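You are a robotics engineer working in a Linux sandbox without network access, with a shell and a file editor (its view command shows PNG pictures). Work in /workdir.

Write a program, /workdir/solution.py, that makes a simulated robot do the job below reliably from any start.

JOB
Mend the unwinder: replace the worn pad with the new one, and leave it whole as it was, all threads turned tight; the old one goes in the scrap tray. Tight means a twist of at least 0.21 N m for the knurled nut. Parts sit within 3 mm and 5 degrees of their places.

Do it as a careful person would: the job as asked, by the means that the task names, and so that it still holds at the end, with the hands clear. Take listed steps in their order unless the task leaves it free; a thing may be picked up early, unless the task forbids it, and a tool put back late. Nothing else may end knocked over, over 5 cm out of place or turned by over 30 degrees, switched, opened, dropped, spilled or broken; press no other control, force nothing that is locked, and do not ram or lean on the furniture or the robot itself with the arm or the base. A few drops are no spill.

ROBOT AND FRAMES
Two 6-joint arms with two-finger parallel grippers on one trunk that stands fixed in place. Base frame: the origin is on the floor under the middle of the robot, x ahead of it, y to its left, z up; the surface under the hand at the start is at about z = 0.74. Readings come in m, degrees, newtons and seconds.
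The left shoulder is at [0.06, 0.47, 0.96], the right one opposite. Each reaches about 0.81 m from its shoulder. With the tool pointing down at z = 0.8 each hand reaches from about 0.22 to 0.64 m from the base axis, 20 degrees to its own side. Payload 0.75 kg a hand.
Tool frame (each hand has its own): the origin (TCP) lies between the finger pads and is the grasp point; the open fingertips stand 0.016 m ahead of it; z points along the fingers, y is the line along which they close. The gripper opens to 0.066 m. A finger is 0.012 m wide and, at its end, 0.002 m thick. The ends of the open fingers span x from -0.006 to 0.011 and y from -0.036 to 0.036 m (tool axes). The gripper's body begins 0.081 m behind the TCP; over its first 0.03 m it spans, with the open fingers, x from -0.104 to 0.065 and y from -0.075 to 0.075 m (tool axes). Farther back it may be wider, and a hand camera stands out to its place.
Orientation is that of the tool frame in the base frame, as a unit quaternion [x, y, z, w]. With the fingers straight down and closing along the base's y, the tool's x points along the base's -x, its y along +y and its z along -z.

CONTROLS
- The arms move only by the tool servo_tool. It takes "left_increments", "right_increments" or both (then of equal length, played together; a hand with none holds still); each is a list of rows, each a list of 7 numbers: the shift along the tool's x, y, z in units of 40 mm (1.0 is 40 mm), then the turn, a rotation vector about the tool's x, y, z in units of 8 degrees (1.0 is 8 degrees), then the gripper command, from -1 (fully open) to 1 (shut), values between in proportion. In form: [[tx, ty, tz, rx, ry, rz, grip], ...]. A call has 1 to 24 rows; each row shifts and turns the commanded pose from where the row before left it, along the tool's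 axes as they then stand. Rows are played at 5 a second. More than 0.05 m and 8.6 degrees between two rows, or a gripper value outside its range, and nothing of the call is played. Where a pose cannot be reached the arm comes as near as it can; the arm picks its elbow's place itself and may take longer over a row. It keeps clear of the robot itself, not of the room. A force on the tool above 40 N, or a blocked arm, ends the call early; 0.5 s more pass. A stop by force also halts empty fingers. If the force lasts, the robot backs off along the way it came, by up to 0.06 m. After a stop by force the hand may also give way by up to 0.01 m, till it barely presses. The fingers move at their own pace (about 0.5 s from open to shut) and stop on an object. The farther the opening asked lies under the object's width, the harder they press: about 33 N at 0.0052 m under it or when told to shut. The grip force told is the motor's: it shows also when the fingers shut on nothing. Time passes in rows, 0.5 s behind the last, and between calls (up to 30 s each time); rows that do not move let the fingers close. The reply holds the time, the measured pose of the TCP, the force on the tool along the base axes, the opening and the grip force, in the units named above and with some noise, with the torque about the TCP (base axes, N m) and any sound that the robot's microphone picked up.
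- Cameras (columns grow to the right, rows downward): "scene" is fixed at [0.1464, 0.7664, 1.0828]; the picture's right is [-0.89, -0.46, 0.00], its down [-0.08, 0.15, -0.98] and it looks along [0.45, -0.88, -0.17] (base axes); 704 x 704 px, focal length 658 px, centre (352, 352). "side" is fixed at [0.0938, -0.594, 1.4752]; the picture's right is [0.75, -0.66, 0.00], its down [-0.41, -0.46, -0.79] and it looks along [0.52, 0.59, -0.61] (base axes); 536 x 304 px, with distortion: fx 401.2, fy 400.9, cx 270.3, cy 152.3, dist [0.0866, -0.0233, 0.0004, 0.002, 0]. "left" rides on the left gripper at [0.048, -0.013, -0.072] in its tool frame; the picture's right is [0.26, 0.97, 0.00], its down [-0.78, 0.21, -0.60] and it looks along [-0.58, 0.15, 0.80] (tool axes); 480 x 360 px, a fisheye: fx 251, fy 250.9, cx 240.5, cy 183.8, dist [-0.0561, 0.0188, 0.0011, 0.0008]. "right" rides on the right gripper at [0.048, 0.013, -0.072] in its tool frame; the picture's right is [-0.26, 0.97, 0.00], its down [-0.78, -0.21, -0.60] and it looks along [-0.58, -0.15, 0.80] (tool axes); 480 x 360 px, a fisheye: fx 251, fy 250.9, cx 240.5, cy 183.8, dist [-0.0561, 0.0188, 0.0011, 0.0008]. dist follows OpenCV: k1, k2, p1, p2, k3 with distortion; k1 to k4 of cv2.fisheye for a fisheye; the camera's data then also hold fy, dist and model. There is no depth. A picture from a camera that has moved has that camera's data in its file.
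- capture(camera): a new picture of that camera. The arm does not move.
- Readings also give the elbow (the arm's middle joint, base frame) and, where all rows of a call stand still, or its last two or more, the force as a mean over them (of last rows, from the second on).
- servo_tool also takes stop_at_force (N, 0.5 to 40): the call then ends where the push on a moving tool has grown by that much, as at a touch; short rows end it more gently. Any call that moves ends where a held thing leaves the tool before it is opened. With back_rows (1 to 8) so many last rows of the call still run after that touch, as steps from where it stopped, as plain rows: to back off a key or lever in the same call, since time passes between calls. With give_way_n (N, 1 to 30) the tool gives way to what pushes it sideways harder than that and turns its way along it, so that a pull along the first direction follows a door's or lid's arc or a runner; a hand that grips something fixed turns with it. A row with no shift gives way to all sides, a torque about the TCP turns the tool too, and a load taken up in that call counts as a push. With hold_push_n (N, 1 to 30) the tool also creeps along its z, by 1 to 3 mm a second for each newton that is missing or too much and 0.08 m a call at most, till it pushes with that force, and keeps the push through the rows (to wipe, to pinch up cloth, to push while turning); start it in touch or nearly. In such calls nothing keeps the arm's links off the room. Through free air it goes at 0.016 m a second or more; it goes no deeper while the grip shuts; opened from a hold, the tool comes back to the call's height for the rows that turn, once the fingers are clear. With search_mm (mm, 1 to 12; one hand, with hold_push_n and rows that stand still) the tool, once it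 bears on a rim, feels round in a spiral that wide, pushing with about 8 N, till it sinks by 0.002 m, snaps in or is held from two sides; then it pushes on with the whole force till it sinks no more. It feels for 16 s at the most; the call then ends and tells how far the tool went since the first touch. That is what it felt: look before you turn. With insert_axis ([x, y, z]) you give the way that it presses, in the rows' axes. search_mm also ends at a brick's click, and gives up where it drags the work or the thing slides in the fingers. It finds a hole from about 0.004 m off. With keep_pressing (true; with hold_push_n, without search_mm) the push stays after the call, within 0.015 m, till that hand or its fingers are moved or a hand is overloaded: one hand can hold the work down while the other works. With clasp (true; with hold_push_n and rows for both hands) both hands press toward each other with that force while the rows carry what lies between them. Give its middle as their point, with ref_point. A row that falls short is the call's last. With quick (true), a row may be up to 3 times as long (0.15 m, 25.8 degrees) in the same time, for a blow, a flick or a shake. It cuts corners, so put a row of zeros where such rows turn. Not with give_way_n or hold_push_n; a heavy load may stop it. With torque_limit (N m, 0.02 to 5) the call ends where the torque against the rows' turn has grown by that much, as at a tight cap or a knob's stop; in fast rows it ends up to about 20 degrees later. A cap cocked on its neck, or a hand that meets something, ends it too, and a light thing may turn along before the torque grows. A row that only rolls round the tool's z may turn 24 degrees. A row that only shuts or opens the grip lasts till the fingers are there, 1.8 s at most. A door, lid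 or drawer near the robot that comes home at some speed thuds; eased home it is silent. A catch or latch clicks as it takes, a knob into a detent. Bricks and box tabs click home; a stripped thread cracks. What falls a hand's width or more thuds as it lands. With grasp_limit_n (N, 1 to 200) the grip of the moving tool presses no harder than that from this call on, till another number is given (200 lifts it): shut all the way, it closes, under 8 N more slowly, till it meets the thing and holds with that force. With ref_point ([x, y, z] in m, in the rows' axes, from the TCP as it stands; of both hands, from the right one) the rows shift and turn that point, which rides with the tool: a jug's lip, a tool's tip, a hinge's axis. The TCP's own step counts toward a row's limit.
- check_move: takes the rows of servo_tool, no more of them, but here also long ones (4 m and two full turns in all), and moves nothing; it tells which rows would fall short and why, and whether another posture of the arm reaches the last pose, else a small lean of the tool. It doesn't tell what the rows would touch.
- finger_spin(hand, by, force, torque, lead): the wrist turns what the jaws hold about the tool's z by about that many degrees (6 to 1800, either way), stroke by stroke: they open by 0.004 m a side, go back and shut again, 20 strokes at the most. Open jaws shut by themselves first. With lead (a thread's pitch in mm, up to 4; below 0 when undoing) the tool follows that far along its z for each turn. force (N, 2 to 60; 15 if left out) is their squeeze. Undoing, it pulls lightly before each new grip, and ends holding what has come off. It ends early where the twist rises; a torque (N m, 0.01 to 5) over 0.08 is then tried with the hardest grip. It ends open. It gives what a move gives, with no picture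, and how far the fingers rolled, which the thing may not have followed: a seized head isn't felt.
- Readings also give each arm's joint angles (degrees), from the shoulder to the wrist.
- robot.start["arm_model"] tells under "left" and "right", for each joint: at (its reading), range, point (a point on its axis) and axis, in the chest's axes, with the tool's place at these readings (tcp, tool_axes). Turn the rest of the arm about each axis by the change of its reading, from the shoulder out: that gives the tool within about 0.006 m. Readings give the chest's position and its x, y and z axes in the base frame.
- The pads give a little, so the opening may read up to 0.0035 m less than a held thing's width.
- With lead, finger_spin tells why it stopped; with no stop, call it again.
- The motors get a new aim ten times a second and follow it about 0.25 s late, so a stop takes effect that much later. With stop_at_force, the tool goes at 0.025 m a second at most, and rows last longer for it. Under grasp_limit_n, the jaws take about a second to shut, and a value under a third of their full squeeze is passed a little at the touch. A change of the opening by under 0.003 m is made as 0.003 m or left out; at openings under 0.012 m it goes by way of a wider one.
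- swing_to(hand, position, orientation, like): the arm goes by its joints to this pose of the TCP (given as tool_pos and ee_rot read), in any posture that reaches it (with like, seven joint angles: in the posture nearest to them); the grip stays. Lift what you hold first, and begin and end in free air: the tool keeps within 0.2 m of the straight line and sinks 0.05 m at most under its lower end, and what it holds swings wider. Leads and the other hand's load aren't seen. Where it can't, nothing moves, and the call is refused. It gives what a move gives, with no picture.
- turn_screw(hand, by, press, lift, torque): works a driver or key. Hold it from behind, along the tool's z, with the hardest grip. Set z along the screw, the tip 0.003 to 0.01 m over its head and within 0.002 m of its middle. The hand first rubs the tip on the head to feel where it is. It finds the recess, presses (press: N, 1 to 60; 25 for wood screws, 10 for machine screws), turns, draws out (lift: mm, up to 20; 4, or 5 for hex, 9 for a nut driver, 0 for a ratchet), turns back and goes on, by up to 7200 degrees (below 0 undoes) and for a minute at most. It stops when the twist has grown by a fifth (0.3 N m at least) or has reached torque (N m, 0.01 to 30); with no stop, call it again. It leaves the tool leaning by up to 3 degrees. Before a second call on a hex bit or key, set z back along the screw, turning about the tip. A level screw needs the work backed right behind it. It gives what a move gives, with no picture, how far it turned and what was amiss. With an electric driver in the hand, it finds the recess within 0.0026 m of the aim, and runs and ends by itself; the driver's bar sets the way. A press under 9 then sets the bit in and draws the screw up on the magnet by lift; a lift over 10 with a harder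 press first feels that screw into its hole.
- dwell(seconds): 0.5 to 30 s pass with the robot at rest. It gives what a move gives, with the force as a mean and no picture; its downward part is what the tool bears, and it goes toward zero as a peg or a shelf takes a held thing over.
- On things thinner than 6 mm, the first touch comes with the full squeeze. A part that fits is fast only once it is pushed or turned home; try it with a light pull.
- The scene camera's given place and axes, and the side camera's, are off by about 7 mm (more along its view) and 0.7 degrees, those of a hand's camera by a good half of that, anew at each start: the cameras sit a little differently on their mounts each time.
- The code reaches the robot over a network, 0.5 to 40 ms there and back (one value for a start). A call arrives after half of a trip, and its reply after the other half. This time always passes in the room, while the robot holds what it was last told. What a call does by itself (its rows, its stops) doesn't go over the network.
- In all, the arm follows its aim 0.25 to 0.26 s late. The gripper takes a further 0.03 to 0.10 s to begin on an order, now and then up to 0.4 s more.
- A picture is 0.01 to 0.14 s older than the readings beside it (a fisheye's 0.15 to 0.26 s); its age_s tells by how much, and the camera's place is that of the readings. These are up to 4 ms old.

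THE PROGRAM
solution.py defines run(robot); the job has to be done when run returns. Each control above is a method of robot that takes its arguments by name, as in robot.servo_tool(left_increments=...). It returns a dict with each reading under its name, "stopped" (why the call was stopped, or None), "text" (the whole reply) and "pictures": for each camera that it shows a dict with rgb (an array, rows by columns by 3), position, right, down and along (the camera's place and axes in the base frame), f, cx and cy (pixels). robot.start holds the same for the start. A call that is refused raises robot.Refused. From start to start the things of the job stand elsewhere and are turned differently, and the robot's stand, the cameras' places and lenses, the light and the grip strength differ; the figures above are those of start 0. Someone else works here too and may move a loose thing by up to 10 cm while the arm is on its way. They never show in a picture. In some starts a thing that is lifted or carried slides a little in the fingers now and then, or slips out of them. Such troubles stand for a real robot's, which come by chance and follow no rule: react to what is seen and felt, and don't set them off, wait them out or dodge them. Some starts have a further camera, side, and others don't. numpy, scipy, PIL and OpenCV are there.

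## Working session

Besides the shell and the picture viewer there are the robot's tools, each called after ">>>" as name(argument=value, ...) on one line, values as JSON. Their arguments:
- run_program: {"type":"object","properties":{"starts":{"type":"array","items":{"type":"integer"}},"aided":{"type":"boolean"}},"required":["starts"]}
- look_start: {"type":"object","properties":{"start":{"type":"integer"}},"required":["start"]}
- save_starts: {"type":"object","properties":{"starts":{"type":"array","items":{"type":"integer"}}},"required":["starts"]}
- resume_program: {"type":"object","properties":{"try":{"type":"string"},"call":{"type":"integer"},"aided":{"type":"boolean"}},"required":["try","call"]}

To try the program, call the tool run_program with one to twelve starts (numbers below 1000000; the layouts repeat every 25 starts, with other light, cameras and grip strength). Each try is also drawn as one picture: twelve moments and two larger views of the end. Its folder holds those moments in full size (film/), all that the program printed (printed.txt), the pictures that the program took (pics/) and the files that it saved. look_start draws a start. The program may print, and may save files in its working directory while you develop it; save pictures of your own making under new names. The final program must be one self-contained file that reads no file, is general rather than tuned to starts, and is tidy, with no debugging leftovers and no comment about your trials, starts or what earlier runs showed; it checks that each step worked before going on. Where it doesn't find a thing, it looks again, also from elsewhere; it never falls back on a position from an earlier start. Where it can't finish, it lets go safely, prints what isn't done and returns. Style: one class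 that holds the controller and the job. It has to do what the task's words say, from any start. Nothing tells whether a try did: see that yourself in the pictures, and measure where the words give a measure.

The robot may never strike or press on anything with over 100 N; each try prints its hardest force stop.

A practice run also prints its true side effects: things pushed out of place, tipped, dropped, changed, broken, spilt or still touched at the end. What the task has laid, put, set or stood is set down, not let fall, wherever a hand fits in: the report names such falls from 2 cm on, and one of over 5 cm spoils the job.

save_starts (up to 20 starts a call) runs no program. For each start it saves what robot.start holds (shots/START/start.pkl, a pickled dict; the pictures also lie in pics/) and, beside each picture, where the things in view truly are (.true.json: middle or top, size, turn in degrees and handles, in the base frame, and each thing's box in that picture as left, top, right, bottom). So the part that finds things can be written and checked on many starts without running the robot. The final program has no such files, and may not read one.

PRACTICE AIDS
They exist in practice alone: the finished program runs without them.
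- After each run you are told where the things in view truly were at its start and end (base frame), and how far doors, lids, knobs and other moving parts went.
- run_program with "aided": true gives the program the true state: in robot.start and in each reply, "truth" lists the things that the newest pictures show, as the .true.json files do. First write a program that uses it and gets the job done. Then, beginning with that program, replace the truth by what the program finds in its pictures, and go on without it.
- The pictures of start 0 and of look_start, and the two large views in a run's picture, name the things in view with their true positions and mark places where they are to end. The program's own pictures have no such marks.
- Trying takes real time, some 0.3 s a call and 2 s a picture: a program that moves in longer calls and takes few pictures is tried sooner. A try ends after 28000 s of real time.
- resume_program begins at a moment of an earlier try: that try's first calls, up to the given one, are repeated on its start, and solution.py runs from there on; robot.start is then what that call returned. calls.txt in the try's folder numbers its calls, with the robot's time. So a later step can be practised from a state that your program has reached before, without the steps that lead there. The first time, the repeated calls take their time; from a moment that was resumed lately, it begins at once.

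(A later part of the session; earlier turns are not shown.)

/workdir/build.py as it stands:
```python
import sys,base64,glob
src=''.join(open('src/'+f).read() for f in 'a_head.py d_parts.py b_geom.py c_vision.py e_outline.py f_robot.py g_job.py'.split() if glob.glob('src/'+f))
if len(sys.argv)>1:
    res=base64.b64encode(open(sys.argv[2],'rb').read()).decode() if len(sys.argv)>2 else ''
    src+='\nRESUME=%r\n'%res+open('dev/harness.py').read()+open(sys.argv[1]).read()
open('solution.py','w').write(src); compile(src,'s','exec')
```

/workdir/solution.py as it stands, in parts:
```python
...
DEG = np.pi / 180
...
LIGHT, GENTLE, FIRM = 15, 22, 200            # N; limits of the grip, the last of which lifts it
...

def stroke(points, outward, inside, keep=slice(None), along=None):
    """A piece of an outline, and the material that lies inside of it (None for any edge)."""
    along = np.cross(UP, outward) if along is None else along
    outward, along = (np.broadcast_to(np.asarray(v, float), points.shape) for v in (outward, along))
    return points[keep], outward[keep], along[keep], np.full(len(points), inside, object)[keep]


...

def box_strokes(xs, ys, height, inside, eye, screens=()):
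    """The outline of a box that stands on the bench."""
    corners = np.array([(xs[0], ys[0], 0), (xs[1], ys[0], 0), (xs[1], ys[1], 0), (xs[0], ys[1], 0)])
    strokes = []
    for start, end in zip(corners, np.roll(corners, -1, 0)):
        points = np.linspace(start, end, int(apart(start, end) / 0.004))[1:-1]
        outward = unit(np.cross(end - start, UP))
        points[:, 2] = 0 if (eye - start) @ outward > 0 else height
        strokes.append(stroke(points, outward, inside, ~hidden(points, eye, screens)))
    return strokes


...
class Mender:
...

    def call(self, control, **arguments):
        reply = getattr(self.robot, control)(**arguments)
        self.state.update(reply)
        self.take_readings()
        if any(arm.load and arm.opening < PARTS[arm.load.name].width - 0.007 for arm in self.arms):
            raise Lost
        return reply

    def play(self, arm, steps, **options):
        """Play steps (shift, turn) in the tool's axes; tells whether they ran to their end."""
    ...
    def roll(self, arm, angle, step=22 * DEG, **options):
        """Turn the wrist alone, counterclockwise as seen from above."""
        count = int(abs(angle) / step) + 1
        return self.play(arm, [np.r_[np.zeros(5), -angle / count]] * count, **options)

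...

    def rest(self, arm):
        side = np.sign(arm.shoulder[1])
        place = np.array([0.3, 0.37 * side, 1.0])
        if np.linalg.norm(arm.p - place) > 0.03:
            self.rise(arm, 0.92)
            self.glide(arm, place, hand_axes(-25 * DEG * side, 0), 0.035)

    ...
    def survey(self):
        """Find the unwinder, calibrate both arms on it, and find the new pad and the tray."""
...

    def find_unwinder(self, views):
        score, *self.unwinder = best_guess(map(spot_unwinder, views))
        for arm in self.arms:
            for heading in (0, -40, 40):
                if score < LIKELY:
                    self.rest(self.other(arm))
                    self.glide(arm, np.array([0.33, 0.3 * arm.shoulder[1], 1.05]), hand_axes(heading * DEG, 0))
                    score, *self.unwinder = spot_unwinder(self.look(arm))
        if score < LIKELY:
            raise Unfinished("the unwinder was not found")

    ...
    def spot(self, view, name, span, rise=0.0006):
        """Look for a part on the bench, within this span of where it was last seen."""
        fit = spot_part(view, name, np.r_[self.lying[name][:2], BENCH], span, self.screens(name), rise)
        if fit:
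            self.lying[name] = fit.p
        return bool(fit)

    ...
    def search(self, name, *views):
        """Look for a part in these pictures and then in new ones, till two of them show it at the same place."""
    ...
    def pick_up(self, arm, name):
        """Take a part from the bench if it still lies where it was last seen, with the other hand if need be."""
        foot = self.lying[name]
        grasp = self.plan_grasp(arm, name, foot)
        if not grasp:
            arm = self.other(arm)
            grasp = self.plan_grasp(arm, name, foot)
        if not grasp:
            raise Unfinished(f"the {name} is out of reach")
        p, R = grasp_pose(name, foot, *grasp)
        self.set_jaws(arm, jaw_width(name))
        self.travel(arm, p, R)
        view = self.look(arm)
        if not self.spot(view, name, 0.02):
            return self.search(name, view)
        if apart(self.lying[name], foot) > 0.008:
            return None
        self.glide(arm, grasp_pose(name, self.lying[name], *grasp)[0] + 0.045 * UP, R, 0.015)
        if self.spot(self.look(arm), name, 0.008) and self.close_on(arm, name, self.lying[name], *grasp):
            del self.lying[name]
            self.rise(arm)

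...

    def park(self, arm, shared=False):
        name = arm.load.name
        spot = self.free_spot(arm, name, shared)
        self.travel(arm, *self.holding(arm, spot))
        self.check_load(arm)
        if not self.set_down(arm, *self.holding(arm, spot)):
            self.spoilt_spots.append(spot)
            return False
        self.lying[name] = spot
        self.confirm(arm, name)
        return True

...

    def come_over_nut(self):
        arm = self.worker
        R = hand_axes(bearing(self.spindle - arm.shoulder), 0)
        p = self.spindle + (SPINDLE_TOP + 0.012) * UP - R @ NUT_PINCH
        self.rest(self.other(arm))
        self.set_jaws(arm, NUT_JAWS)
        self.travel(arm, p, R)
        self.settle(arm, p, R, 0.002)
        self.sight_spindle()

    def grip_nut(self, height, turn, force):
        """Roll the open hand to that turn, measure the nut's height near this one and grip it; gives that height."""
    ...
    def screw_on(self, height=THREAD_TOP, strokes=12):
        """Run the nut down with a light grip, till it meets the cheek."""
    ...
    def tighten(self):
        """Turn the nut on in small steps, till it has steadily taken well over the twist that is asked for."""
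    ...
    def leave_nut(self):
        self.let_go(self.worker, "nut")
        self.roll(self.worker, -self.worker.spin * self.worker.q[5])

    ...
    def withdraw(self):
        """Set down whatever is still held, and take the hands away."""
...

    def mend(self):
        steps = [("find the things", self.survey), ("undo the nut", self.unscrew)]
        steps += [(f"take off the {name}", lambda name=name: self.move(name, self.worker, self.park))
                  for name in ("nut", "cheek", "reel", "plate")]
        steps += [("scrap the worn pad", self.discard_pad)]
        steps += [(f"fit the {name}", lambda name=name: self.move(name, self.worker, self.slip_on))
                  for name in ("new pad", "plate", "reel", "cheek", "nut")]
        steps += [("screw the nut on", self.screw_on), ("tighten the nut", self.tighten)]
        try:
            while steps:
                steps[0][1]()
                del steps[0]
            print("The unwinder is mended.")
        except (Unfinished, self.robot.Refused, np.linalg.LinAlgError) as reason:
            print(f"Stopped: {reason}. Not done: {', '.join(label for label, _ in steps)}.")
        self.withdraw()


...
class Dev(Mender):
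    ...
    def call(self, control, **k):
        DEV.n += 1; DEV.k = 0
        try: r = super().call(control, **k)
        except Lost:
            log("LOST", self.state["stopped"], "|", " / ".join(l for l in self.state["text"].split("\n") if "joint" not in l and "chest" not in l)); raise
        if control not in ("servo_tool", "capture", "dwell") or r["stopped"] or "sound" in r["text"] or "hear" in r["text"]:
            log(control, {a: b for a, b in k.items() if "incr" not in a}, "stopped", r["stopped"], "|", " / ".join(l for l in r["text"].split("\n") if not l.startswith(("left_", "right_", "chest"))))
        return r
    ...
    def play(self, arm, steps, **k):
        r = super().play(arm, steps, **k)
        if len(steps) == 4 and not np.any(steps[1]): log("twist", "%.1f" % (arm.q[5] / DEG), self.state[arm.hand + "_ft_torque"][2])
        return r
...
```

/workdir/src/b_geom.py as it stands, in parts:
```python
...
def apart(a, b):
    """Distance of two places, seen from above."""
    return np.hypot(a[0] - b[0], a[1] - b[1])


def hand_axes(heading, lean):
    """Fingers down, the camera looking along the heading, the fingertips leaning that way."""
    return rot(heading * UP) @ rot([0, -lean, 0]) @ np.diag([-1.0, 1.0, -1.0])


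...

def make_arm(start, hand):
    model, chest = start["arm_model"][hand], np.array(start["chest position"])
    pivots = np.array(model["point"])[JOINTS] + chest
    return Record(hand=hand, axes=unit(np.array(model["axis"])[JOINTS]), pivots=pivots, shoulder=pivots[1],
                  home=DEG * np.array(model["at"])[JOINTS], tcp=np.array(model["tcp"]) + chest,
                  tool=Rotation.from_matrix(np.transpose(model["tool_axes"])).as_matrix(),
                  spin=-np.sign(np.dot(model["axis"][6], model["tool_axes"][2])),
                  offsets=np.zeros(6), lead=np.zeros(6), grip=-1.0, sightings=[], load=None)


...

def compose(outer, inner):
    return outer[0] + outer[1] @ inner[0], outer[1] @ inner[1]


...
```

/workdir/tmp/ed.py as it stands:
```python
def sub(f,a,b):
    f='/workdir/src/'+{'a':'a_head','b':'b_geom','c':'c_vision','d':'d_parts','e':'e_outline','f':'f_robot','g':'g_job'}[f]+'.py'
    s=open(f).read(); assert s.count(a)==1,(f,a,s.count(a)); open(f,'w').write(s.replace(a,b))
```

```bash
cd /workdir && PYTHONPATH=tmp python3 - <<'EOF'
from ed import sub
def doc(f,head,text,ind=8):
    sub(f,head+'\n',head+'\n'+' '*ind+'"""'+text+'"""\n')
doc('f','    def call(self, control, **arguments):','Use a control and take in its readings; raises Lost if the fingers no longer hold their part.')
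doc('f','    def rest(self, arm):','Take a hand up and to its own side, out of the way.')
doc('g','    def find_unwinder(self, views):','Get a first pose of the unwinder from these pictures, or else from new ones of either hand.')
doc('g','    def park(self, arm, shared=False):','Set the part in the hand down on a free place of the bench; tells whether it lies there.')
doc('g','    def come_over_nut(self):','Bring the open hand upright over the spindle, so that the wrist turns about its axis.')
doc('g','    def mend(self):','Do the steps of the job in turn, and tell which are left if one of them fails.')
doc('b','def make_arm(start, hand):',"An arm's model and state: its joints, their offsets and leads, its grip and what it holds.",4)
sub('b','def make_arm(start, hand):','# ---------------------------------------------------------------- the arms\n\ndef make_arm(start, hand):')
s=open('src/b_geom.py').read()
i=s.index('def compose(outer, inner):'); blk=s[i:].rstrip('\n')+'\n\n\n'; s=s[:i].rstrip('\n')+'\n'
s=s.replace('def hand_axes(heading, lean):',blk+'def hand_axes(heading, lean):')
open('src/b_geom.py','w').write(s)
sub('c','def stroke(points,','# ---------------------------------------------------------------- fitting outlines\n\ndef stroke(points,')
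sub('e','def box_strokes(xs,','# ---------------------------------------------------------------- the things of the job\n\ndef box_strokes(xs,')
sub('g','''        if not self.spot(view, name, 0.02):
            return self.search(name, view)
        if apart(self.lying[name], foot) > 0.008:
            return None
''','''        if not self.spot(view, name, 0.02):
            self.search(name, view)
            return
        if apart(self.lying[name], foot) > 0.008:
            return
''')
EOF
python3 build.py; awk 'length>120{print FILENAME": "FNR": "length}' solution.py; wc solution.py; python3 - <<'EOF'
import ast,re
s=open('/workdir/solution.py').read(); t=ast.parse(s)
names=[n.name for n in ast.walk(t) if isinstance(n,(ast.FunctionDef,ast.ClassDef))]
for n in t.body:
    if isinstance(n,ast.Assign):
        names+=[x.id for x in ast.walk(n.targets[0]) if isinstance(x,ast.Name)]
    if isinstance(n,(ast.Import,ast.ImportFrom)): names+=[a.asname or a.name for a in n.names]
print('unused:',[n for n in names if len(re.findall(r'\b'+n+r'\b',s))<2])
print(re.findall(r'.*(?:open\(|pickle|truth|imwrite|print\(|trial|earlier).*',s))
EOF
sed -n 1,85p solution.py
```

```text
 1318  8089 65608 solution.py
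unused: ['run', '__init__']
['            print("The unwinder is mended.")', '            print(f"Stopped: {reason}. Not done: {\', \'.join(label for label, _ in steps)}.")']
"""Replace the worn pad of the seam tape unwinder.

The nut, cheek, reel and plate come off the spindle and are parked on the bench, the worn pad
goes to the scrap tray, and the stack is built up again on the new pad.  Each hand camera is
calibrated on its own fingertips and each arm on the unwinder's base; every part is located by
fitting its outline in the hand camera's picture.  Metres and radians, unless a name says else.
"""
from contextlib import suppress
from itertools import chain
from types import SimpleNamespace as Record

import cv2
import numpy as np
from scipy.ndimage import gaussian_filter1d
from scipy.optimize import least_squares
from scipy.signal import fftconvolve
from scipy.spatial.transform import Rotation

DEG = np.pi / 180
UP = np.array([0.0, 0.0, 1.0])
HANDS = ("left", "right")
BENCH = 0.74

# The robot.
JOINTS = [0, 1, 3, 4, 5, 6]                  # the readings that belong to real joints
DEAD_BAND = DEG * np.array([0.13, 0.85, 0.33, 0.22, 0.24, 0.22])   # half of each joint's friction band
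DROOP = DEG * np.array([0, 0.7, -0.3, 0, 0.3, 0])                  # the middle of that band
SAG = DEG * np.array([0, -0.5, 2.2, -10.0, -1.2, 0])               # give per metre of level lever
LEAST_ELBOW = 24 * DEG
TOUCH = 8.0                                  # N; an upward force that friction alone does not explain
OPEN = 0.066
LIGHT, GENTLE, FIRM = 15, 22, 200            # N; limits of the grip, the last of which lifts it
# Outline edges of a finger (from, to, samples, outward), with y counted from its inner face.
FINGER_EDGES = (((0.00928, 0.00342, 0.013), (0.01353, 0.01264, -0.008), 16, (1, 0, 0)),
                ((0.0065, 0.0, 0.016), (0.0015, 0.0, 0.016), 5, (0, 0, 1)),
                ((-0.00256, 0.00036, 0.012), (-0.01951, 0.00514, -0.035), 24, (-1, 0, 0)))
FINGER_HULL = np.array([(0.009, 0, 0.016), (-0.0012, 0, 0.016), (0.009, 0.0025, 0.016),
                        (0.017, 0.021, -0.026), (0.017, 0.003, -0.026), (-0.0195, 0.005, -0.035),
                        (-0.027, 0.007, -0.056), (0.0, 0.03, -0.056)])
HAND_BODY = np.array([(x, y, -0.081) for x in np.linspace(-0.104, 0.065, 18) for y in np.linspace(-0.075, 0.075, 16)]
                     + [(x, y, -0.055) for x in np.linspace(0.03, 0.075, 5) for y in np.linspace(-0.035, 0.035, 8)])
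PINCH = np.array([0.004, 0, 0.013])          # where the fingertips take a part
NUT_PINCH = np.array([0.0007, 0, 0.013])     # the same on the wrist's axis, for turning
NUT_JAWS, STROKE = 0.044, 300 * DEG
PULLS = (12, 12, 16, 20, 24, 24, 24)         # N as read; ever firmer pulls on a part that binds on the spindle
TRAVEL_HEIGHT, LOOK_HEIGHT = 0.888, 0.868

# The unwinder: origin on the bench under the spindle, x toward the guide rollers.
BASE_X, BASE_Y, BASE_Z = (-0.0603, 0.1254), 0.0502, 0.0075
LABEL_X, LABEL_Y = (0.0149, 0.0864), -0.0338
ROLLERS, ROLLER_RADIUS, ROLLER_TOP = ((0.104, -0.0171), (0.104, 0.0171)), 0.0101, 0.0747
POST_TOP, SPINDLE_TOP, THREAD_TOP, THREAD_PITCH = 0.032, 0.105, 0.0925, 0.00125
STROKE_RISE = THREAD_PITCH * STROKE / (2 * np.pi)
# The twist to reach (N m as read, the wrist's friction included); less with each grip, as the fingers may slip.
TWIST_AIMS = (0.41, 0.37, 0.34, 0.32, 0.31, 0.30)
TRAY_HALF, TRAY_FLOOR, TRAY_TOP = 0.055, 0.003, 0.022

# Hue, hue tolerance (degrees) and least saturation of each material, with the bench as grey.
COLOURS = {"teal": (150, 10, 0.07), "blue": (122, 10, 0.09), "brass": (-57, 11, 0.06),
           "cork": (-43, 7, 0.04), "orange": (-40, 6, 0.14), "red": (-25, 6, 0.14)}
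LIKELY = 0.3                                 # the match of colours from which a guess is worth a fit

# Each part: the height of its foot on the spindle, its cylinders (radius, foot, top), the rim of its hole,
# its material, the width that the fingers take, how far over its foot their tips end, and their force.
PARTS = {name: Record(seat=seat, body=body, hole=hole, colour=material, width=width, tips=tips, force=force)
         for name, seat, body, hole, material, width, tips, force in (
    ("worn pad", 0.032, [(0.026, 0, 0.010)], 0.0046, "grey", 0.052, 0.001, GENTLE),
    ("new pad", 0.032, [(0.026, 0, 0.010)], 0.0044, "cork", 0.052, 0.001, GENTLE),
    ("plate", 0.042, [(0.045, 0, 0.004), (0.0125, 0.004, 0.024)], 0.0045, "grey", 0.025, 0.008, FIRM),
    ("reel", 0.046, [(0.028, 0, 0.022)], 0.0131, "orange", 0.056, 0.005, GENTLE),
    ("cheek", 0.068, [(0.042, 0, 0.004), (0.012, 0.004, 0.017)], 0.0044, "blue", 0.024, 0.0058, FIRM),
    ("nut", 0.085, [(0.0147, 0, 0.015)], 0.0045, "brass", 0.030, 0.002, FIRM))}

# Where a hand looks at the unwinder from to calibrate: distance, side (degrees), height, lean (degrees).
VIEWPOINTS = ((0.13, 0, 0.98, 0), (0.05, 60, 0.90, 0), (0.05, -60, 0.90, 0), (0.14, 0, 0.87, 20), (0.03, 0, 0.89, 8))

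# Where to try a part's hole over the spindle, one place after the other.
NUDGES = [radius * np.array([np.cos(angle), np.sin(angle), 0])
          for radius, count in ((0, 2), (0.0016, 6), (0.003, 8)) for angle in np.arange(count) * 2 * np.pi / count]


# ---------------------------------------------------------------- geometry

def rot(vector):
    return cv2.Rodrigues(np.asarray(vector, float))[0]
```

```bash
cd /workdir && cp solution.py bak/final_candidate.py && cat > dev/fric.py <<'EOF'

def run(robot):
    m = Dev(robot); m.survey(); arm = m.worker; m.come_over_nut()
    def turn(sign, n):
        out = []
        for _ in range(n):
            m.play(arm, [np.r_[np.zeros(5), sign * 3 * DEG]] + [np.zeros(6)] * 3); out.append(m.state[arm.hand + "_ft_torque"][2])
        return out
    print("open fingers, clockwise:", turn(1, 16))
    m.grip_nut(0.085, -40 * DEG, FIRM); print("undoing as found:", turn(-1, 16))
    m.roll(arm, 170 * DEG); print("loose nut, clockwise:", turn(1, 16))
    m.leave_nut(); m.screw_on(0.0856); m.tighten(); m.come_over_nut()
    m.grip_nut(0.085, -40 * DEG, FIRM); print("undoing after tighten:", turn(-1, 16))
    m.leave_nut(); m.withdraw()
EOF
python3 build.py dev/fric.py
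```

```text
(no output)
```

>>> run_program(starts=[25,26,27,29,31,33], aided=true)

```text
start 25: the program ran to its end; ended at 225 s after 191 calls; force stops 0; side effects: none; picture: runs/029_start25/film.png
truly, at the start (base frame, m): new pad middle [0.441, 0.047, 0.745], turned -116.0 degrees; reel plate middle [0.522, 0.099, 0.794], turned -84.0 degrees; bonding tape reel middle [0.522, 0.099, 0.797], turned -84.0 degrees; reel cheek middle [0.522, 0.099, 0.816], turned -84.0 degrees; knurled nut middle [0.522, 0.099, 0.832], turned -84.0 degrees; scrap tray top [0.577, -0.247, 0.743], turned -84.0 degrees; scrap tray middle [0.577, -0.247, 0.751], turned -84.0 degrees
truly, at the end (base frame, m): new pad middle [0.441, 0.047, 0.745], turned -116.0 degrees; reel plate middle [0.522, 0.099, 0.794], turned -84.0 degrees; bonding tape reel middle [0.522, 0.099, 0.797], turned -83.0 degrees; reel cheek middle [0.522, 0.099, 0.816], turned -81.0 degrees; knurled nut middle [0.522, 0.099, 0.832], turned -83.0 degrees; scrap tray top [0.577, -0.247, 0.743], turned -84.0 degrees; scrap tray middle [0.577, -0.247, 0.751], turned -84.0 degrees
open fingers, clockwise: [0.0, 0.03, 0.02, 0.0, 0.01, 0.01, -0.01, 0.04, 0.02, -0.02, 0.02, 0.01, 0.0, 0.02, 0.05, 0.0]
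undoing as found: [-0.14, -0.12, -0.15, -0.15, -0.13, -0.21, -0.2, -0.17, -0.2, -0.16, -0.13, -0.14, -0.15, -0.13, -0.08, -0.09]
loose nut, clockwise: [0.07, 0.04, 0.06, 0.05, 0.07, 0.07, 0.03, 0.06, 0.05, 0.01, 0.04, 0.05, 0.03, 0.07, 0.05, 0.05]
undoing after tighten: [-0.44, -0.44, -0.36, -0.23, -0.27, -0.26, -0.37, -0.29, -0.31, -0.3, -0.29, -0.28, -0.24, -0.27, -0.25, -0.21]

start 26: the program ran to its end; ended at 234 s after 199 calls; force stops 0; side effects: none; picture: runs/029_start26/film.png
truly, at the start (base frame, m): new pad middle [0.478, 0.11, 0.745], turned -148.0 degrees; reel plate middle [0.497, -0.066, 0.794], turned -105.0 degrees; bonding tape reel middle [0.497, -0.066, 0.797], turned -105.0 degrees; reel cheek middle [0.497, -0.066, 0.816], turned -105.0 degrees; knurled nut middle [0.497, -0.066, 0.832], turned -105.0 degrees; worn pad middle [0.497, -0.066, 0.777], turned -105.0 degrees; scrap tray top [0.427, -0.409, 0.743], turned -105.0 degrees; scrap tray middle [0.427, -0.409, 0.751], turned -105.0 degrees; leaflet middle [0.689, -0.22, 0.873], turned -97.0 degrees
truly, at the end (base frame, m): new pad middle [0.478, 0.11, 0.745], turned -148.0 degrees; reel plate middle [0.497, -0.066, 0.794], turned -104.0 degrees; bonding tape reel middle [0.497, -0.066, 0.797], turned -104.0 degrees; reel cheek middle [0.497, -0.066, 0.816], turned -102.0 degrees; knurled nut middle [0.497, -0.066, 0.832], turned -94.0 degrees; worn pad middle [0.497, -0.066, 0.777], turned -104.0 degrees; scrap tray top [0.427, -0.409, 0.743], turned -105.0 degrees; scrap tray middle [0.427, -0.409, 0.751], turned -105.0 degrees; leaflet middle [0.689, -0.22, 0.873], turned -97.0 degrees
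open fingers, clockwise: [0.03, 0.0, 0.0, 0.0, 0.0, 0.0, -0.02, 0.01, 0.02, 0.01, 0.0, 0.03, -0.01, 0.02, 0.02, 0.01]
undoing as found: [-0.1, -0.15, -0.18, -0.18, -0.17, -0.13, -0.14, -0.17, -0.16, -0.09, -0.06, -0.11, -0.06, -0.04, -0.04, -0.06]
loose nut, clockwise: [0.05, 0.01, 0.02, 0.05, 0.08, 0.04, 0.05, 0.04, 0.03, 0.05, 0.03, 0.04, 0.04, 0.07, 0.06, 0.07]
undoing after tighten: [-0.38, -0.39, -0.3, -0.29, -0.28, -0.23, -0.25, -0.25, -0.23, -0.25, -0.25, -0.24, -0.21, -0.21, -0.16, -0.17]

start 27: the program ran to its end; ended at 226 s after 184 calls; force stops 0; side effects: none; picture: runs/029_start27/film.png
truly, at the start (base frame, m): new pad middle [0.399, 0.029, 0.745], turned -37.0 degrees; reel plate middle [0.494, 0.123, 0.794], turned -84.0 degrees; bonding tape reel middle [0.494, 0.123, 0.797], turned -84.0 degrees; reel cheek middle [0.494, 0.123, 0.816], turned -84.0 degrees; knurled nut middle [0.494, 0.123, 0.832], turned -84.0 degrees; scrap tray top [0.553, -0.223, 0.743], turned -84.0 degrees; scrap tray middle [0.553, -0.223, 0.751], turned -84.0 degrees
truly, at the end (base frame, m): new pad middle [0.399, 0.029, 0.745], turned -37.0 degrees; reel plate middle [0.494, 0.123, 0.794], turned -83.0 degrees; bonding tape reel middle [0.494, 0.123, 0.797], turned -83.0 degrees; reel cheek middle [0.494, 0.123, 0.816], turned -82.0 degrees; knurled nut middle [0.494, 0.123, 0.832], turned -79.0 degrees; scrap tray top [0.553, -0.223, 0.743], turned -84.0 degrees; scrap tray middle [0.553, -0.223, 0.751], turned -84.0 degrees
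open fingers, clockwise: [0.02, -0.04, 0.02, -0.01, -0.04, 0.01, -0.04, 0.01, 0.0, -0.02, -0.01, -0.04, 0.0, 0.0, -0.03, 0.03]
undoing as found: [-0.17, -0.19, -0.19, -0.18, -0.16, -0.18, -0.17, -0.17, -0.18, -0.13, -0.1, -0.11, -0.08, -0.07, -0.08, -0.11]
loose nut, clockwise: [0.02, 0.0, 0.04, 0.05, 0.04, 0.06, 0.07, 0.11, 0.06, 0.02, 0.05, 0.08, 0.04, 0.07, 0.09, 0.03]
undoing after tighten: [-0.2, -0.14, -0.2, -0.37, -0.36, -0.34, -0.33, -0.21, -0.19, -0.18, -0.21, -0.22, -0.21, -0.22, -0.21, -0.19]

start 29: the program ran to its end; ended at 220 s after 180 calls; force stops 0; side effects: none; picture: runs/029_start29/film.png
truly, at the start (base frame, m): new pad middle [0.592, 0.196, 0.745], turned 101.0 degrees; reel plate middle [0.496, 0.142, 0.794], turned -82.0 degrees; bonding tape reel middle [0.496, 0.142, 0.797], turned -82.0 degrees; reel cheek middle [0.496, 0.142, 0.816], turned -82.0 degrees; knurled nut middle [0.496, 0.142, 0.832], turned -82.0 degrees; worn pad middle [0.496, 0.142, 0.777], turned -82.0 degrees; scrap tray top [0.567, -0.202, 0.743], turned -82.0 degrees; scrap tray middle [0.567, -0.202, 0.751], turned -82.0 degrees
truly, at the end (base frame, m): new pad middle [0.592, 0.196, 0.745], turned 101.0 degrees; reel plate middle [0.496, 0.142, 0.794], turned -81.0 degrees; bonding tape reel middle [0.496, 0.141, 0.797], turned -81.0 degrees; reel cheek middle [0.496, 0.141, 0.816], turned -80.0 degrees; knurled nut middle [0.496, 0.142, 0.832], turned -78.0 degrees; worn pad middle [0.496, 0.142, 0.777], turned -81.0 degrees; scrap tray top [0.567, -0.202, 0.743], turned -82.0 degrees; scrap tray middle [0.567, -0.202, 0.751], turned -82.0 degrees
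open fingers, clockwise: [0.02, -0.01, 0.02, 0.01, 0.01, -0.02, 0.04, 0.02, 0.03, 0.02, 0.0, 0.02, 0.0, -0.02, 0.04, 0.01]
undoing as found: [-0.1, -0.17, -0.22, -0.14, -0.11, -0.15, -0.16, -0.14, -0.08, -0.18, -0.14, -0.12, -0.08, -0.08, -0.08, -0.04]
loose nut, clockwise: [0.05, 0.07, 0.06, 0.01, 0.06, 0.02, 0.05, 0.03, 0.0, 0.02, 0.05, 0.05, 0.06, 0.07, 0.04, 0.11]
undoing after tighten: [-0.09, -0.24, -0.38, -0.39, -0.36, -0.34, -0.37, -0.26, -0.21, -0.22, -0.23, -0.25, -0.29, -0.18, -0.21, -0.21]

start 31: the program ran to its end; ended at 206 s after 168 calls; force stops 0; side effects: none; picture: runs/029_start31/film.png
truly, at the start (base frame, m): new pad middle [0.493, 0.293, 0.745], turned 38.0 degrees; reel plate middle [0.416, 0.246, 0.794], turned -59.0 degrees; bonding tape reel middle [0.416, 0.246, 0.797], turned -59.0 degrees; reel cheek middle [0.416, 0.246, 0.816], turned -59.0 degrees; knurled nut middle [0.416, 0.246, 0.832], turned -59.0 degrees; worn pad middle [0.416, 0.246, 0.777], turned -59.0 degrees; scrap tray top [0.612, -0.044, 0.743], turned -59.0 degrees; scrap tray middle [0.612, -0.044, 0.751], turned -59.0 degrees; leaflet middle [0.676, 0.471, 0.873], turned -55.0 degrees
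truly, at the end (base frame, m): new pad middle [0.493, 0.293, 0.745], turned 38.0 degrees; reel plate middle [0.416, 0.246, 0.794], turned -59.0 degrees; bonding tape reel middle [0.416, 0.246, 0.797], turned -57.0 degrees; reel cheek middle [0.416, 0.246, 0.816], turned -55.0 degrees; knurled nut middle [0.416, 0.246, 0.832], turned -74.0 degrees; worn pad middle [0.416, 0.246, 0.777], turned -59.0 degrees; scrap tray top [0.612, -0.044, 0.743], turned -59.0 degrees; leaflet middle [0.676, 0.471, 0.873], turned -55.0 degrees
open fingers, clockwise: [0.05, -0.03, 0.09, 0.07, -0.02, 0.07, 0.06, -0.03, 0.0, 0.0, 0.14, -0.07, -0.05, -0.05, 0.01, -0.06]
undoing as found: [-0.22, -0.26, -0.28, -0.29, -0.27, -0.22, -0.21, -0.25, -0.24, -0.16, -0.17, -0.15, -0.19, -0.12, -0.1, -0.09]
loose nut, clockwise: [0.04, 0.06, 0.0, 0.03, 0.06, 0.01, 0.07, 0.09, 0.08, 0.03, 0.05, 0.04, 0.04, 0.03, 0.04, 0.05]
undoing after tighten: [-0.16, -0.22, -0.1, -0.37, -0.39, -0.47, -0.53, -0.43, -0.43, -0.42, -0.43, -0.42, -0.35, -0.39, -0.35, -0.36]

start 33: the program ran to its end; ended at 223 s after 180 calls; force stops 0; side effects: none; picture: runs/029_start33/film.png
truly, at the start (base frame, m): new pad middle [0.39, 0.127, 0.745], turned 53.0 degrees; reel plate middle [0.483, 0.104, 0.794], turned -82.0 degrees; bonding tape reel middle [0.483, 0.104, 0.797], turned -82.0 degrees; reel cheek middle [0.483, 0.104, 0.816], turned -82.0 degrees; knurled nut middle [0.483, 0.104, 0.832], turned -82.0 degrees; scrap tray top [0.551, -0.24, 0.743], turned -82.0 degrees; scrap tray middle [0.551, -0.24, 0.751], turned -82.0 degrees; leaflet middle [0.713, 0.162, 0.873], turned -91.0 degrees
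truly, at the end (base frame, m): new pad middle [0.39, 0.127, 0.745], turned 53.0 degrees; reel plate middle [0.483, 0.104, 0.794], turned -82.0 degrees; bonding tape reel middle [0.483, 0.104, 0.797], turned -81.0 degrees; reel cheek middle [0.483, 0.104, 0.816], turned -80.0 degrees; knurled nut middle [0.483, 0.104, 0.832], turned -81.0 degrees; scrap tray top [0.551, -0.24, 0.743], turned -82.0 degrees; scrap tray middle [0.551, -0.24, 0.751], turned -82.0 degrees
open fingers, clockwise: [0.04, -0.04, 0.03, 0.05, -0.01, -0.01, 0.03, 0.0, -0.01, 0.01, 0.02, 0.04, -0.02, 0.02, 0.03, 0.0]
undoing as found: [-0.07, -0.15, -0.18, -0.19, -0.15, -0.17, -0.13, -0.12, -0.12, -0.14, -0.11, -0.09, -0.1, -0.06, -0.08, -0.05]
loose nut, clockwise: [0.05, 0.01, 0.06, 0.11, 0.0, -0.03, 0.03, 0.06, 0.06, 0.06, 0.04, 0.0, 0.05, 0.01, 0.06, 0.05]
undoing after tighten: [-0.25, -0.22, -0.16, -0.12, -0.28, -0.38, -0.28, -0.23, -0.19, -0.27, -0.29, -0.3, -0.29, -0.23, -0.21, -0.26]
```

```bash
cd /workdir && python3 build.py && cmp solution.py bak/final_candidate.py && tail -32 solution.py
```

```text
        for arm in self.arms:
            with suppress(Unfinished, Lost, self.robot.Refused):
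                for _ in range(3):
                    if arm.load:
                        self.park(arm)
        for arm in self.arms:
            arm.load = None
        for arm in self.arms:
            self.set_jaws(arm, max(arm.opening, NUT_JAWS))
            self.rest(arm)

    def mend(self):
        """Do the steps of the job in turn, and tell which are left if one of them fails."""
        steps = [("find the things", self.survey), ("undo the nut", self.unscrew)]
        steps += [(f"take off the {name}", lambda name=name: self.move(name, self.worker, self.park))
                  for name in ("nut", "cheek", "reel", "plate")]
        steps += [("scrap the worn pad", self.discard_pad)]
        steps += [(f"fit the {name}", lambda name=name: self.move(name, self.worker, self.slip_on))
                  for name in ("new pad", "plate", "reel", "cheek", "nut")]
        steps += [("screw the nut on", self.screw_on), ("tighten the nut", self.tighten)]
        try:
            while steps:
                steps[0][1]()
                del steps[0]
            print("The unwinder is mended.")
        except (Unfinished, self.robot.Refused, np.linalg.LinAlgError) as reason:
            print(f"Stopped: {reason}. Not done: {', '.join(label for label, _ in steps)}.")
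        self.withdraw()


def run(robot):
    Mender(robot).mend()
```

>>> run_program(starts=[215,316,417,518,619,720,821,923,1024,1110,1211,1312])

```text
start 215: the program ran to its end; ended at 815 s after 719 calls; force stops 0; side effects: none; picture: runs/030_start215/film.png
truly, at the start (base frame, m): new pad middle [0.538, 0.246, 0.745], turned -61.0 degrees; reel plate middle [0.529, 0.127, 0.794], turned -86.0 degrees; bonding tape reel middle [0.529, 0.127, 0.797], turned -86.0 degrees; reel cheek middle [0.529, 0.127, 0.816], turned -86.0 degrees; knurled nut middle [0.529, 0.127, 0.832], turned -86.0 degrees; scrap tray top [0.575, -0.22, 0.743], turned -86.0 degrees; scrap tray middle [0.575, -0.22, 0.751], turned -86.0 degrees; leaflet middle [0.722, 0.221, 0.873], turned -96.0 degrees
truly, at the end (base frame, m): new pad middle [0.53, 0.127, 0.777], turned -72.0 degrees; reel plate middle [0.53, 0.127, 0.794], turned -84.0 degrees; bonding tape reel middle [0.531, 0.126, 0.797], turned -86.0 degrees; reel cheek middle [0.53, 0.127, 0.816], turned -87.0 degrees; knurled nut middle [0.529, 0.127, 0.832], turned 143.0 degrees; worn pad middle [0.578, -0.215, 0.748], turned -137.0 degrees; scrap tray top [0.575, -0.215, 0.743], turned -86.0 degrees; scrap tray middle [0.575, -0.215, 0.751], turned -86.0 degrees
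The unwinder is mended.

start 316: the program ran to its end; ended at 813 s after 708 calls; force stops 0; side effects: none; picture: runs/030_start316/film.png
truly, at the start (base frame, m): new pad middle [0.422, 0.26, 0.745], turned -71.0 degrees; reel plate middle [0.506, 0.172, 0.794], turned -82.0 degrees; bonding tape reel middle [0.506, 0.172, 0.797], turned -82.0 degrees; reel cheek middle [0.506, 0.172, 0.816], turned -82.0 degrees; knurled nut middle [0.506, 0.172, 0.832], turned -82.0 degrees; worn pad middle [0.506, 0.172, 0.777], turned -82.0 degrees; scrap tray top [0.571, -0.173, 0.743], turned -82.0 degrees; scrap tray middle [0.571, -0.173, 0.751], turned -82.0 degrees
truly, at the end (base frame, m): new pad middle [0.506, 0.171, 0.777], turned -80.0 degrees; reel plate middle [0.505, 0.171, 0.794], turned -81.0 degrees; bonding tape reel middle [0.506, 0.171, 0.797], turned -82.0 degrees; reel cheek middle [0.506, 0.171, 0.816], turned -84.0 degrees; knurled nut middle [0.506, 0.172, 0.832], turned 144.0 degrees; worn pad middle [0.578, -0.173, 0.748], turned -143.0 degrees; scrap tray top [0.576, -0.174, 0.743], turned -82.0 degrees; scrap tray middle [0.576, -0.174, 0.751], turned -82.0 degrees
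The unwinder is mended.

start 417: the program ran to its end; ended at 869 s after 752 calls; force stops 0; side effects: none; picture: runs/030_start417/film.png
truly, at the start (base frame, m): new pad middle [0.463, 0.209, 0.745], turned -83.0 degrees; reel plate middle [0.49, 0.087, 0.794], turned -85.0 degrees; bonding tape reel middle [0.49, 0.087, 0.797], turned -85.0 degrees; reel cheek middle [0.49, 0.087, 0.816], turned -85.0 degrees; knurled nut middle [0.49, 0.087, 0.832], turned -85.0 degrees; scrap tray top [0.543, -0.259, 0.743], turned -85.0 degrees; scrap tray middle [0.543, -0.259, 0.751], turned -85.0 degrees
truly, at the end (base frame, m): new pad middle [0.49, 0.087, 0.777], turned -89.0 degrees; reel plate middle [0.49, 0.087, 0.794], turned -70.0 degrees; bonding tape reel middle [0.491, 0.087, 0.797], turned -88.0 degrees; reel cheek middle [0.49, 0.087, 0.816], turned -88.0 degrees; knurled nut middle [0.49, 0.087, 0.832], turned 113.0 degrees; worn pad middle [0.545, -0.258, 0.748], turned -137.0 degrees; scrap tray top [0.546, -0.258, 0.743], turned -85.0 degrees; scrap tray middle [0.546, -0.258, 0.751], turned -85.0 degrees
The unwinder is mended.

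start 518: the program ran to its end; ended at 780 s after 686 calls; force stops 0; side effects: none; picture: runs/030_start518/film.png
truly, at the start (base frame, m): new pad middle [0.538, 0.272, 0.745], turned 147.0 degrees; reel plate middle [0.477, 0.164, 0.794], turned -77.0 degrees; bonding tape reel middle [0.477, 0.164, 0.797], turned -77.0 degrees; reel cheek middle [0.477, 0.164, 0.816], turned -77.0 degrees; knurled nut middle [0.477, 0.164, 0.832], turned -77.0 degrees; scrap tray top [0.575, -0.173, 0.743], turned -77.0 degrees; scrap tray middle [0.575, -0.173, 0.751], turned -77.0 degrees; leaflet middle [0.735, 0.253, 0.873], turned -66.0 degrees
truly, at the end (base frame, m): new pad middle [0.477, 0.164, 0.777], turned 130.0 degrees; reel plate middle [0.477, 0.163, 0.794], turned -80.0 degrees; bonding tape reel middle [0.477, 0.164, 0.797], turned -76.0 degrees; reel cheek middle [0.477, 0.163, 0.816], turned -81.0 degrees; knurled nut middle [0.477, 0.164, 0.832], turned 142.0 degrees; worn pad middle [0.591, -0.169, 0.748], turned -145.0 degrees; scrap tray top [0.577, -0.169, 0.743], turned -77.0 degrees; scrap tray middle [0.577, -0.169, 0.751], turned -77.0 degrees
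The unwinder is mended.

start 619: the program ran to its end; ended at 778 s after 690 calls; force stops 0; side effects: none; picture: runs/030_start619/film.png
truly, at the start (base frame, m): new pad middle [0.529, 0.206, 0.745], turned -89.0 degrees; reel plate middle [0.519, 0.118, 0.794], turned -88.0 degrees; bonding tape reel middle [0.519, 0.118, 0.797], turned -88.0 degrees; reel cheek middle [0.519, 0.118, 0.816], turned -88.0 degrees; knurled nut middle [0.519, 0.118, 0.832], turned -88.0 degrees; scrap tray top [0.552, -0.231, 0.743], turned -88.0 degrees
truly, at the end (base frame, m): new pad middle [0.518, 0.118, 0.777], turned -46.0 degrees; reel plate middle [0.519, 0.118, 0.794], turned -86.0 degrees; bonding tape reel middle [0.519, 0.117, 0.797], turned -87.0 degrees; reel cheek middle [0.519, 0.118, 0.816], turned -88.0 degrees; knurled nut middle [0.519, 0.118, 0.832], turned 137.0 degrees; worn pad middle [0.557, -0.227, 0.748], turned -143.0 degrees; scrap tray top [0.553, -0.232, 0.743], turned -88.0 degrees; scrap tray middle [0.553, -0.232, 0.751], turned -88.0 degrees
The unwinder is mended.

start 720: the program ran to its end; ended at 836 s after 714 calls; force stops 0; side effects: none; picture: runs/030_start720/film.png
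truly, at the start (base frame, m): new pad middle [0.597, 0.176, 0.745], turned -167.0 degrees; reel plate middle [0.489, 0.147, 0.794], turned -80.0 degrees; bonding tape reel middle [0.489, 0.147, 0.797], turned -80.0 degrees; reel cheek middle [0.489, 0.147, 0.816], turned -80.0 degrees; knurled nut middle [0.489, 0.147, 0.832], turned -80.0 degrees; scrap tray top [0.571, -0.194, 0.743], turned -80.0 degrees; scrap tray middle [0.571, -0.194, 0.751], turned -80.0 degrees
truly, at the end (base frame, m): new pad middle [0.49, 0.147, 0.777], turned -162.0 degrees; reel plate middle [0.489, 0.147, 0.794], turned -80.0 degrees; bonding tape reel middle [0.49, 0.147, 0.797], turned -82.0 degrees; reel cheek middle [0.489, 0.146, 0.816], turned -82.0 degrees; knurled nut middle [0.489, 0.147, 0.832], turned 131.0 degrees; worn pad middle [0.564, -0.197, 0.748], turned -128.0 degrees; scrap tray top [0.572, -0.196, 0.743], turned -80.0 degrees; scrap tray middle [0.572, -0.196, 0.751], turned -80.0 degrees
The unwinder is mended.

start 821: the program ran to its end; ended at 797 s after 682 calls; force stops 0; side effects: none; picture: runs/030_start821/film.png
truly, at the start (base frame, m): new pad middle [0.531, 0.321, 0.745], turned -142.0 degrees; reel plate middle [0.538, 0.203, 0.794], turned -83.0 degrees; bonding tape reel middle [0.538, 0.203, 0.797], turned -83.0 degrees; reel cheek middle [0.538, 0.203, 0.816], turned -83.0 degrees; knurled nut middle [0.538, 0.203, 0.832], turned -83.0 degrees; scrap tray top [0.602, -0.142, 0.743], turned -83.0 degrees; scrap tray middle [0.602, -0.142, 0.751], turned -83.0 degrees
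truly, at the end (base frame, m): new pad middle [0.538, 0.203, 0.777], turned -153.0 degrees; reel plate middle [0.539, 0.203, 0.794], turned -80.0 degrees; bonding tape reel middle [0.539, 0.202, 0.797], turned -81.0 degrees; reel cheek middle [0.539, 0.203, 0.816], turned -80.0 degrees; knurled nut middle [0.538, 0.203, 0.832], turned 140.0 degrees; worn pad middle [0.595, -0.14, 0.748], turned -133.0 degrees; scrap tray top [0.602, -0.141, 0.743], turned -83.0 degrees
The unwinder is mended.

start 923: the program ran to its end; ended at 757 s after 663 calls; force stops 0; side effects: none; picture: runs/030_start923/film.png
truly, at the start (base frame, m): new pad middle [0.397, 0.168, 0.745], turned -57.0 degrees; reel plate middle [0.487, 0.131, 0.794], turned -80.0 degrees; bonding tape reel middle [0.487, 0.131, 0.797], turned -80.0 degrees; reel cheek middle [0.487, 0.131, 0.816], turned -80.0 degrees; knurled nut middle [0.487, 0.131, 0.832], turned -80.0 degrees; worn pad middle [0.487, 0.131, 0.777], turned -80.0 degrees; scrap tray top [0.57, -0.209, 0.743], turned -80.0 degrees; scrap tray middle [0.57, -0.209, 0.751], turned -80.0 degrees
truly, at the end (base frame, m): new pad middle [0.487, 0.131, 0.777], turned -68.0 degrees; reel plate middle [0.487, 0.132, 0.794], turned -81.0 degrees; bonding tape reel middle [0.487, 0.131, 0.797], turned -82.0 degrees; reel cheek middle [0.487, 0.132, 0.816], turned -82.0 degrees; knurled nut middle [0.487, 0.131, 0.832], turned 138.0 degrees; worn pad middle [0.571, -0.209, 0.748], turned -143.0 degrees; scrap tray top [0.572, -0.209, 0.743], turned -79.0 degrees; scrap tray middle [0.572, -0.209, 0.751], turned -79.0 degrees
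The unwinder is mended.

start 1024: the program ran to its end; ended at 822 s after 734 calls; force stops 0; side effects: none; picture: runs/030_start1024/film.png
truly, at the start (base frame, m): new pad middle [0.485, 0.313, 0.745], turned 4.0 degrees; reel plate middle [0.538, 0.155, 0.794], turned -82.0 degrees; bonding tape reel middle [0.538, 0.155, 0.797], turned -82.0 degrees; reel cheek middle [0.538, 0.155, 0.816], turned -82.0 degrees; knurled nut middle [0.538, 0.155, 0.832], turned -82.0 degrees; worn pad middle [0.538, 0.155, 0.777], turned -82.0 degrees; scrap tray top [0.605, -0.189, 0.743], turned -82.0 degrees; scrap tray middle [0.605, -0.189, 0.751], turned -82.0 degrees
truly, at the end (base frame, m): new pad middle [0.538, 0.155, 0.777], turned -11.0 degrees; reel plate middle [0.537, 0.155, 0.794], turned -80.0 degrees; bonding tape reel middle [0.538, 0.154, 0.797], turned -82.0 degrees; reel cheek middle [0.538, 0.154, 0.816], turned -83.0 degrees; knurled nut middle [0.538, 0.155, 0.832], turned 147.0 degrees; worn pad middle [0.607, -0.188, 0.748], turned -135.0 degrees; scrap tray top [0.605, -0.189, 0.743], turned -82.0 degrees; scrap tray middle [0.605, -0.189, 0.751], turned -82.0 degrees
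The unwinder is mended.

start 1110: the program ran to its end; ended at 800 s after 690 calls; force stops 0; side effects: none; picture: runs/030_start1110/film.png
truly, at the start (base frame, m): new pad middle [0.424, 0.212, 0.745], turned -82.0 degrees; reel plate middle [0.467, 0.109, 0.794], turned -80.0 degrees; bonding tape reel middle [0.467, 0.109, 0.797], turned -80.0 degrees; reel cheek middle [0.467, 0.109, 0.816], turned -80.0 degrees; knurled nut middle [0.467, 0.109, 0.832], turned -80.0 degrees; scrap tray top [0.55, -0.231, 0.743], turned -80.0 degrees; scrap tray middle [0.55, -0.231, 0.751], turned -80.0 degrees
truly, at the end (base frame, m): new pad middle [0.468, 0.109, 0.777], turned -89.0 degrees; reel plate middle [0.468, 0.109, 0.794], turned -77.0 degrees; bonding tape reel middle [0.468, 0.109, 0.797], turned -79.0 degrees; reel cheek middle [0.467, 0.109, 0.816], turned -82.0 degrees; knurled nut middle [0.467, 0.109, 0.832], turned 135.0 degrees; worn pad middle [0.55, -0.232, 0.748], turned -146.0 degrees; scrap tray top [0.551, -0.231, 0.743], turned -79.0 degrees; scrap tray middle [0.551, -0.231, 0.751], turned -79.0 degrees
The unwinder is mended.

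start 1211: the program ran to its end; ended at 784 s after 682 calls; force stops 0; side effects: none; picture: runs/030_start1211/film.png
truly, at the start (base frame, m): new pad middle [0.402, 0.332, 0.745], turned -151.0 degrees; reel plate middle [0.471, 0.085, 0.794], turned -79.0 degrees; bonding tape reel middle [0.471, 0.085, 0.797], turned -79.0 degrees; reel cheek middle [0.471, 0.085, 0.816], turned -79.0 degrees; knurled nut middle [0.471, 0.085, 0.832], turned -79.0 degrees; scrap tray top [0.555, -0.256, 0.743], turned -79.0 degrees; scrap tray middle [0.555, -0.256, 0.751], turned -79.0 degrees
truly, at the end (base frame, m): new pad middle [0.471, 0.084, 0.777], turned -176.0 degrees; reel plate middle [0.471, 0.084, 0.794], turned -79.0 degrees; bonding tape reel middle [0.472, 0.084, 0.797], turned -80.0 degrees; reel cheek middle [0.471, 0.084, 0.816], turned -82.0 degrees; knurled nut middle [0.471, 0.085, 0.832], turned 136.0 degrees; worn pad middle [0.557, -0.254, 0.748], turned -146.0 degrees; scrap tray top [0.555, -0.256, 0.743], turned -79.0 degrees; scrap tray middle [0.555, -0.256, 0.751], turned -79.0 degrees
The unwinder is mended.

start 1312: the program ran to its end; ended at 808 s after 698 calls; force stops 0; side effects: none; picture: runs/030_start1312/film.png
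truly, at the start (base frame, m): new pad middle [0.426, 0.245, 0.745], turned -38.0 degrees; reel plate middle [0.497, 0.104, 0.794], turned -85.0 degrees; bonding tape reel middle [0.497, 0.104, 0.797], turned -85.0 degrees; reel cheek middle [0.497, 0.104, 0.816], turned -85.0 degrees; knurled nut middle [0.497, 0.104, 0.832], turned -85.0 degrees; scrap tray top [0.547, -0.243, 0.743], turned -85.0 degrees; scrap tray middle [0.547, -0.243, 0.751], turned -85.0 degrees
truly, at the end (base frame, m): new pad middle [0.497, 0.104, 0.777], turned -48.0 degrees; reel plate middle [0.497, 0.104, 0.794], turned -85.0 degrees; bonding tape reel middle [0.497, 0.103, 0.797], turned -86.0 degrees; reel cheek middle [0.497, 0.103, 0.816], turned -87.0 degrees; knurled nut middle [0.497, 0.104, 0.832], turned 140.0 degrees; worn pad middle [0.549, -0.243, 0.748], turned -151.0 degrees; scrap tray top [0.548, -0.243, 0.743], turned -85.0 degrees; scrap tray middle [0.548, -0.243, 0.751], turned -85.0 degrees
The unwinder is mended.
```

```bash
cd /workdir && cmp solution.py bak/final_candidate.py && echo identical && python3 -m py_compile solution.py && wc -l solution.py && grep -nE "open\(|truth|imwrite|\.save\(|pickle|np\.load" solution.py; grep -n "^class \|^def " solution.py; ls runs | tail -14; ls runs/030_start417
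```

```text
identical
1318 solution.py
84:def rot(vector):
88:def rotvec(matrix):
92:def unit(v):
96:def level(angle):
100:def bearing(v):
104:def apart(a, b):
109:def compose(outer, inner):
113:def relative(frame, pose):
118:def hand_axes(heading, lean):
123:def circle(radius, height, count, centre=(0, 0)):
130:def hidden(points, eye, cylinders):
140:def finger_points(opening, side):
144:def rest_height(name):
149:def jaw_width(name):
153:def grasp_pose(name, foot, heading, lean):
159:def clearance(p, R, opening, blocks):
169:def make_arm(start, hand):
180:def forward(arm, q):
192:def true_forward(arm, q):
197:def inverse(arm, p, R, q):
213:def increments(arm, steps):
219:def read_pose(state, hand):
223:def read_motors(state, arm):
233:def make_view(picture):
253:def colour(view, name):
270:def lens_gain(view, x):
275:def project(view, points):
282:def rays(view, pixels):
291:def at_height(view, pixels, z):
297:def sample(image, pixels, outside=0.0):
303:def blobs(mask, least_area):
312:def stroke(points, outward, inside, keep=slice(None), along=None):
319:def trace(view, outline, p, R):
330:def find_edges(view, pixels, normals, inside, reach):
350:def fit_outline(view, outline, p, R, shift, turn, reaches=(9, 6, 4, 2.5, 2)):
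381:def slide_outline(view, outline, p, R, span):
396:def finger_outline(opening):
405:def blind_to(view, points, margin=3):
412:def whitener(information, R, shift, turn):
419:def from_above(view, centre, span, z, pitch):
428:def peaks(score, least, count):
437:def box_strokes(xs, ys, height, inside, eye, screens=()):
449:def cylinders(name, foot=0.0):
453:def part_strokes(name, eye, foot=0.0, screens=()):
466:def part_outline(name, spindle=0.0):
472:def unwinder_outline(stack, untouched=False):
494:def tray_outline(eye):
498:def looks_like(view, name, p, R):
513:def fit_part(view, name, p, R, rise=0.001, turn=0.5 * DEG, spindle=0.0):
520:def spot_part(view, name, near, span, screens=(), rise=0.0006):
539:def best_guess(guesses):
544:def spot_tray(view, near, span):
563:def spot_unwinder(view):
586:class Unfinished(Exception):
590:class Lost(Exception):
594:class Mender:
1317:def run(robot):
029_start31
029_start33
030_start1024
030_start1110
030_start1211
030_start1312
030_start215
030_start316
030_start417
030_start518
030_start619
030_start720
030_start821
030_start923
calls.txt
film
film.png
pics
printed.txt
solution.py
```

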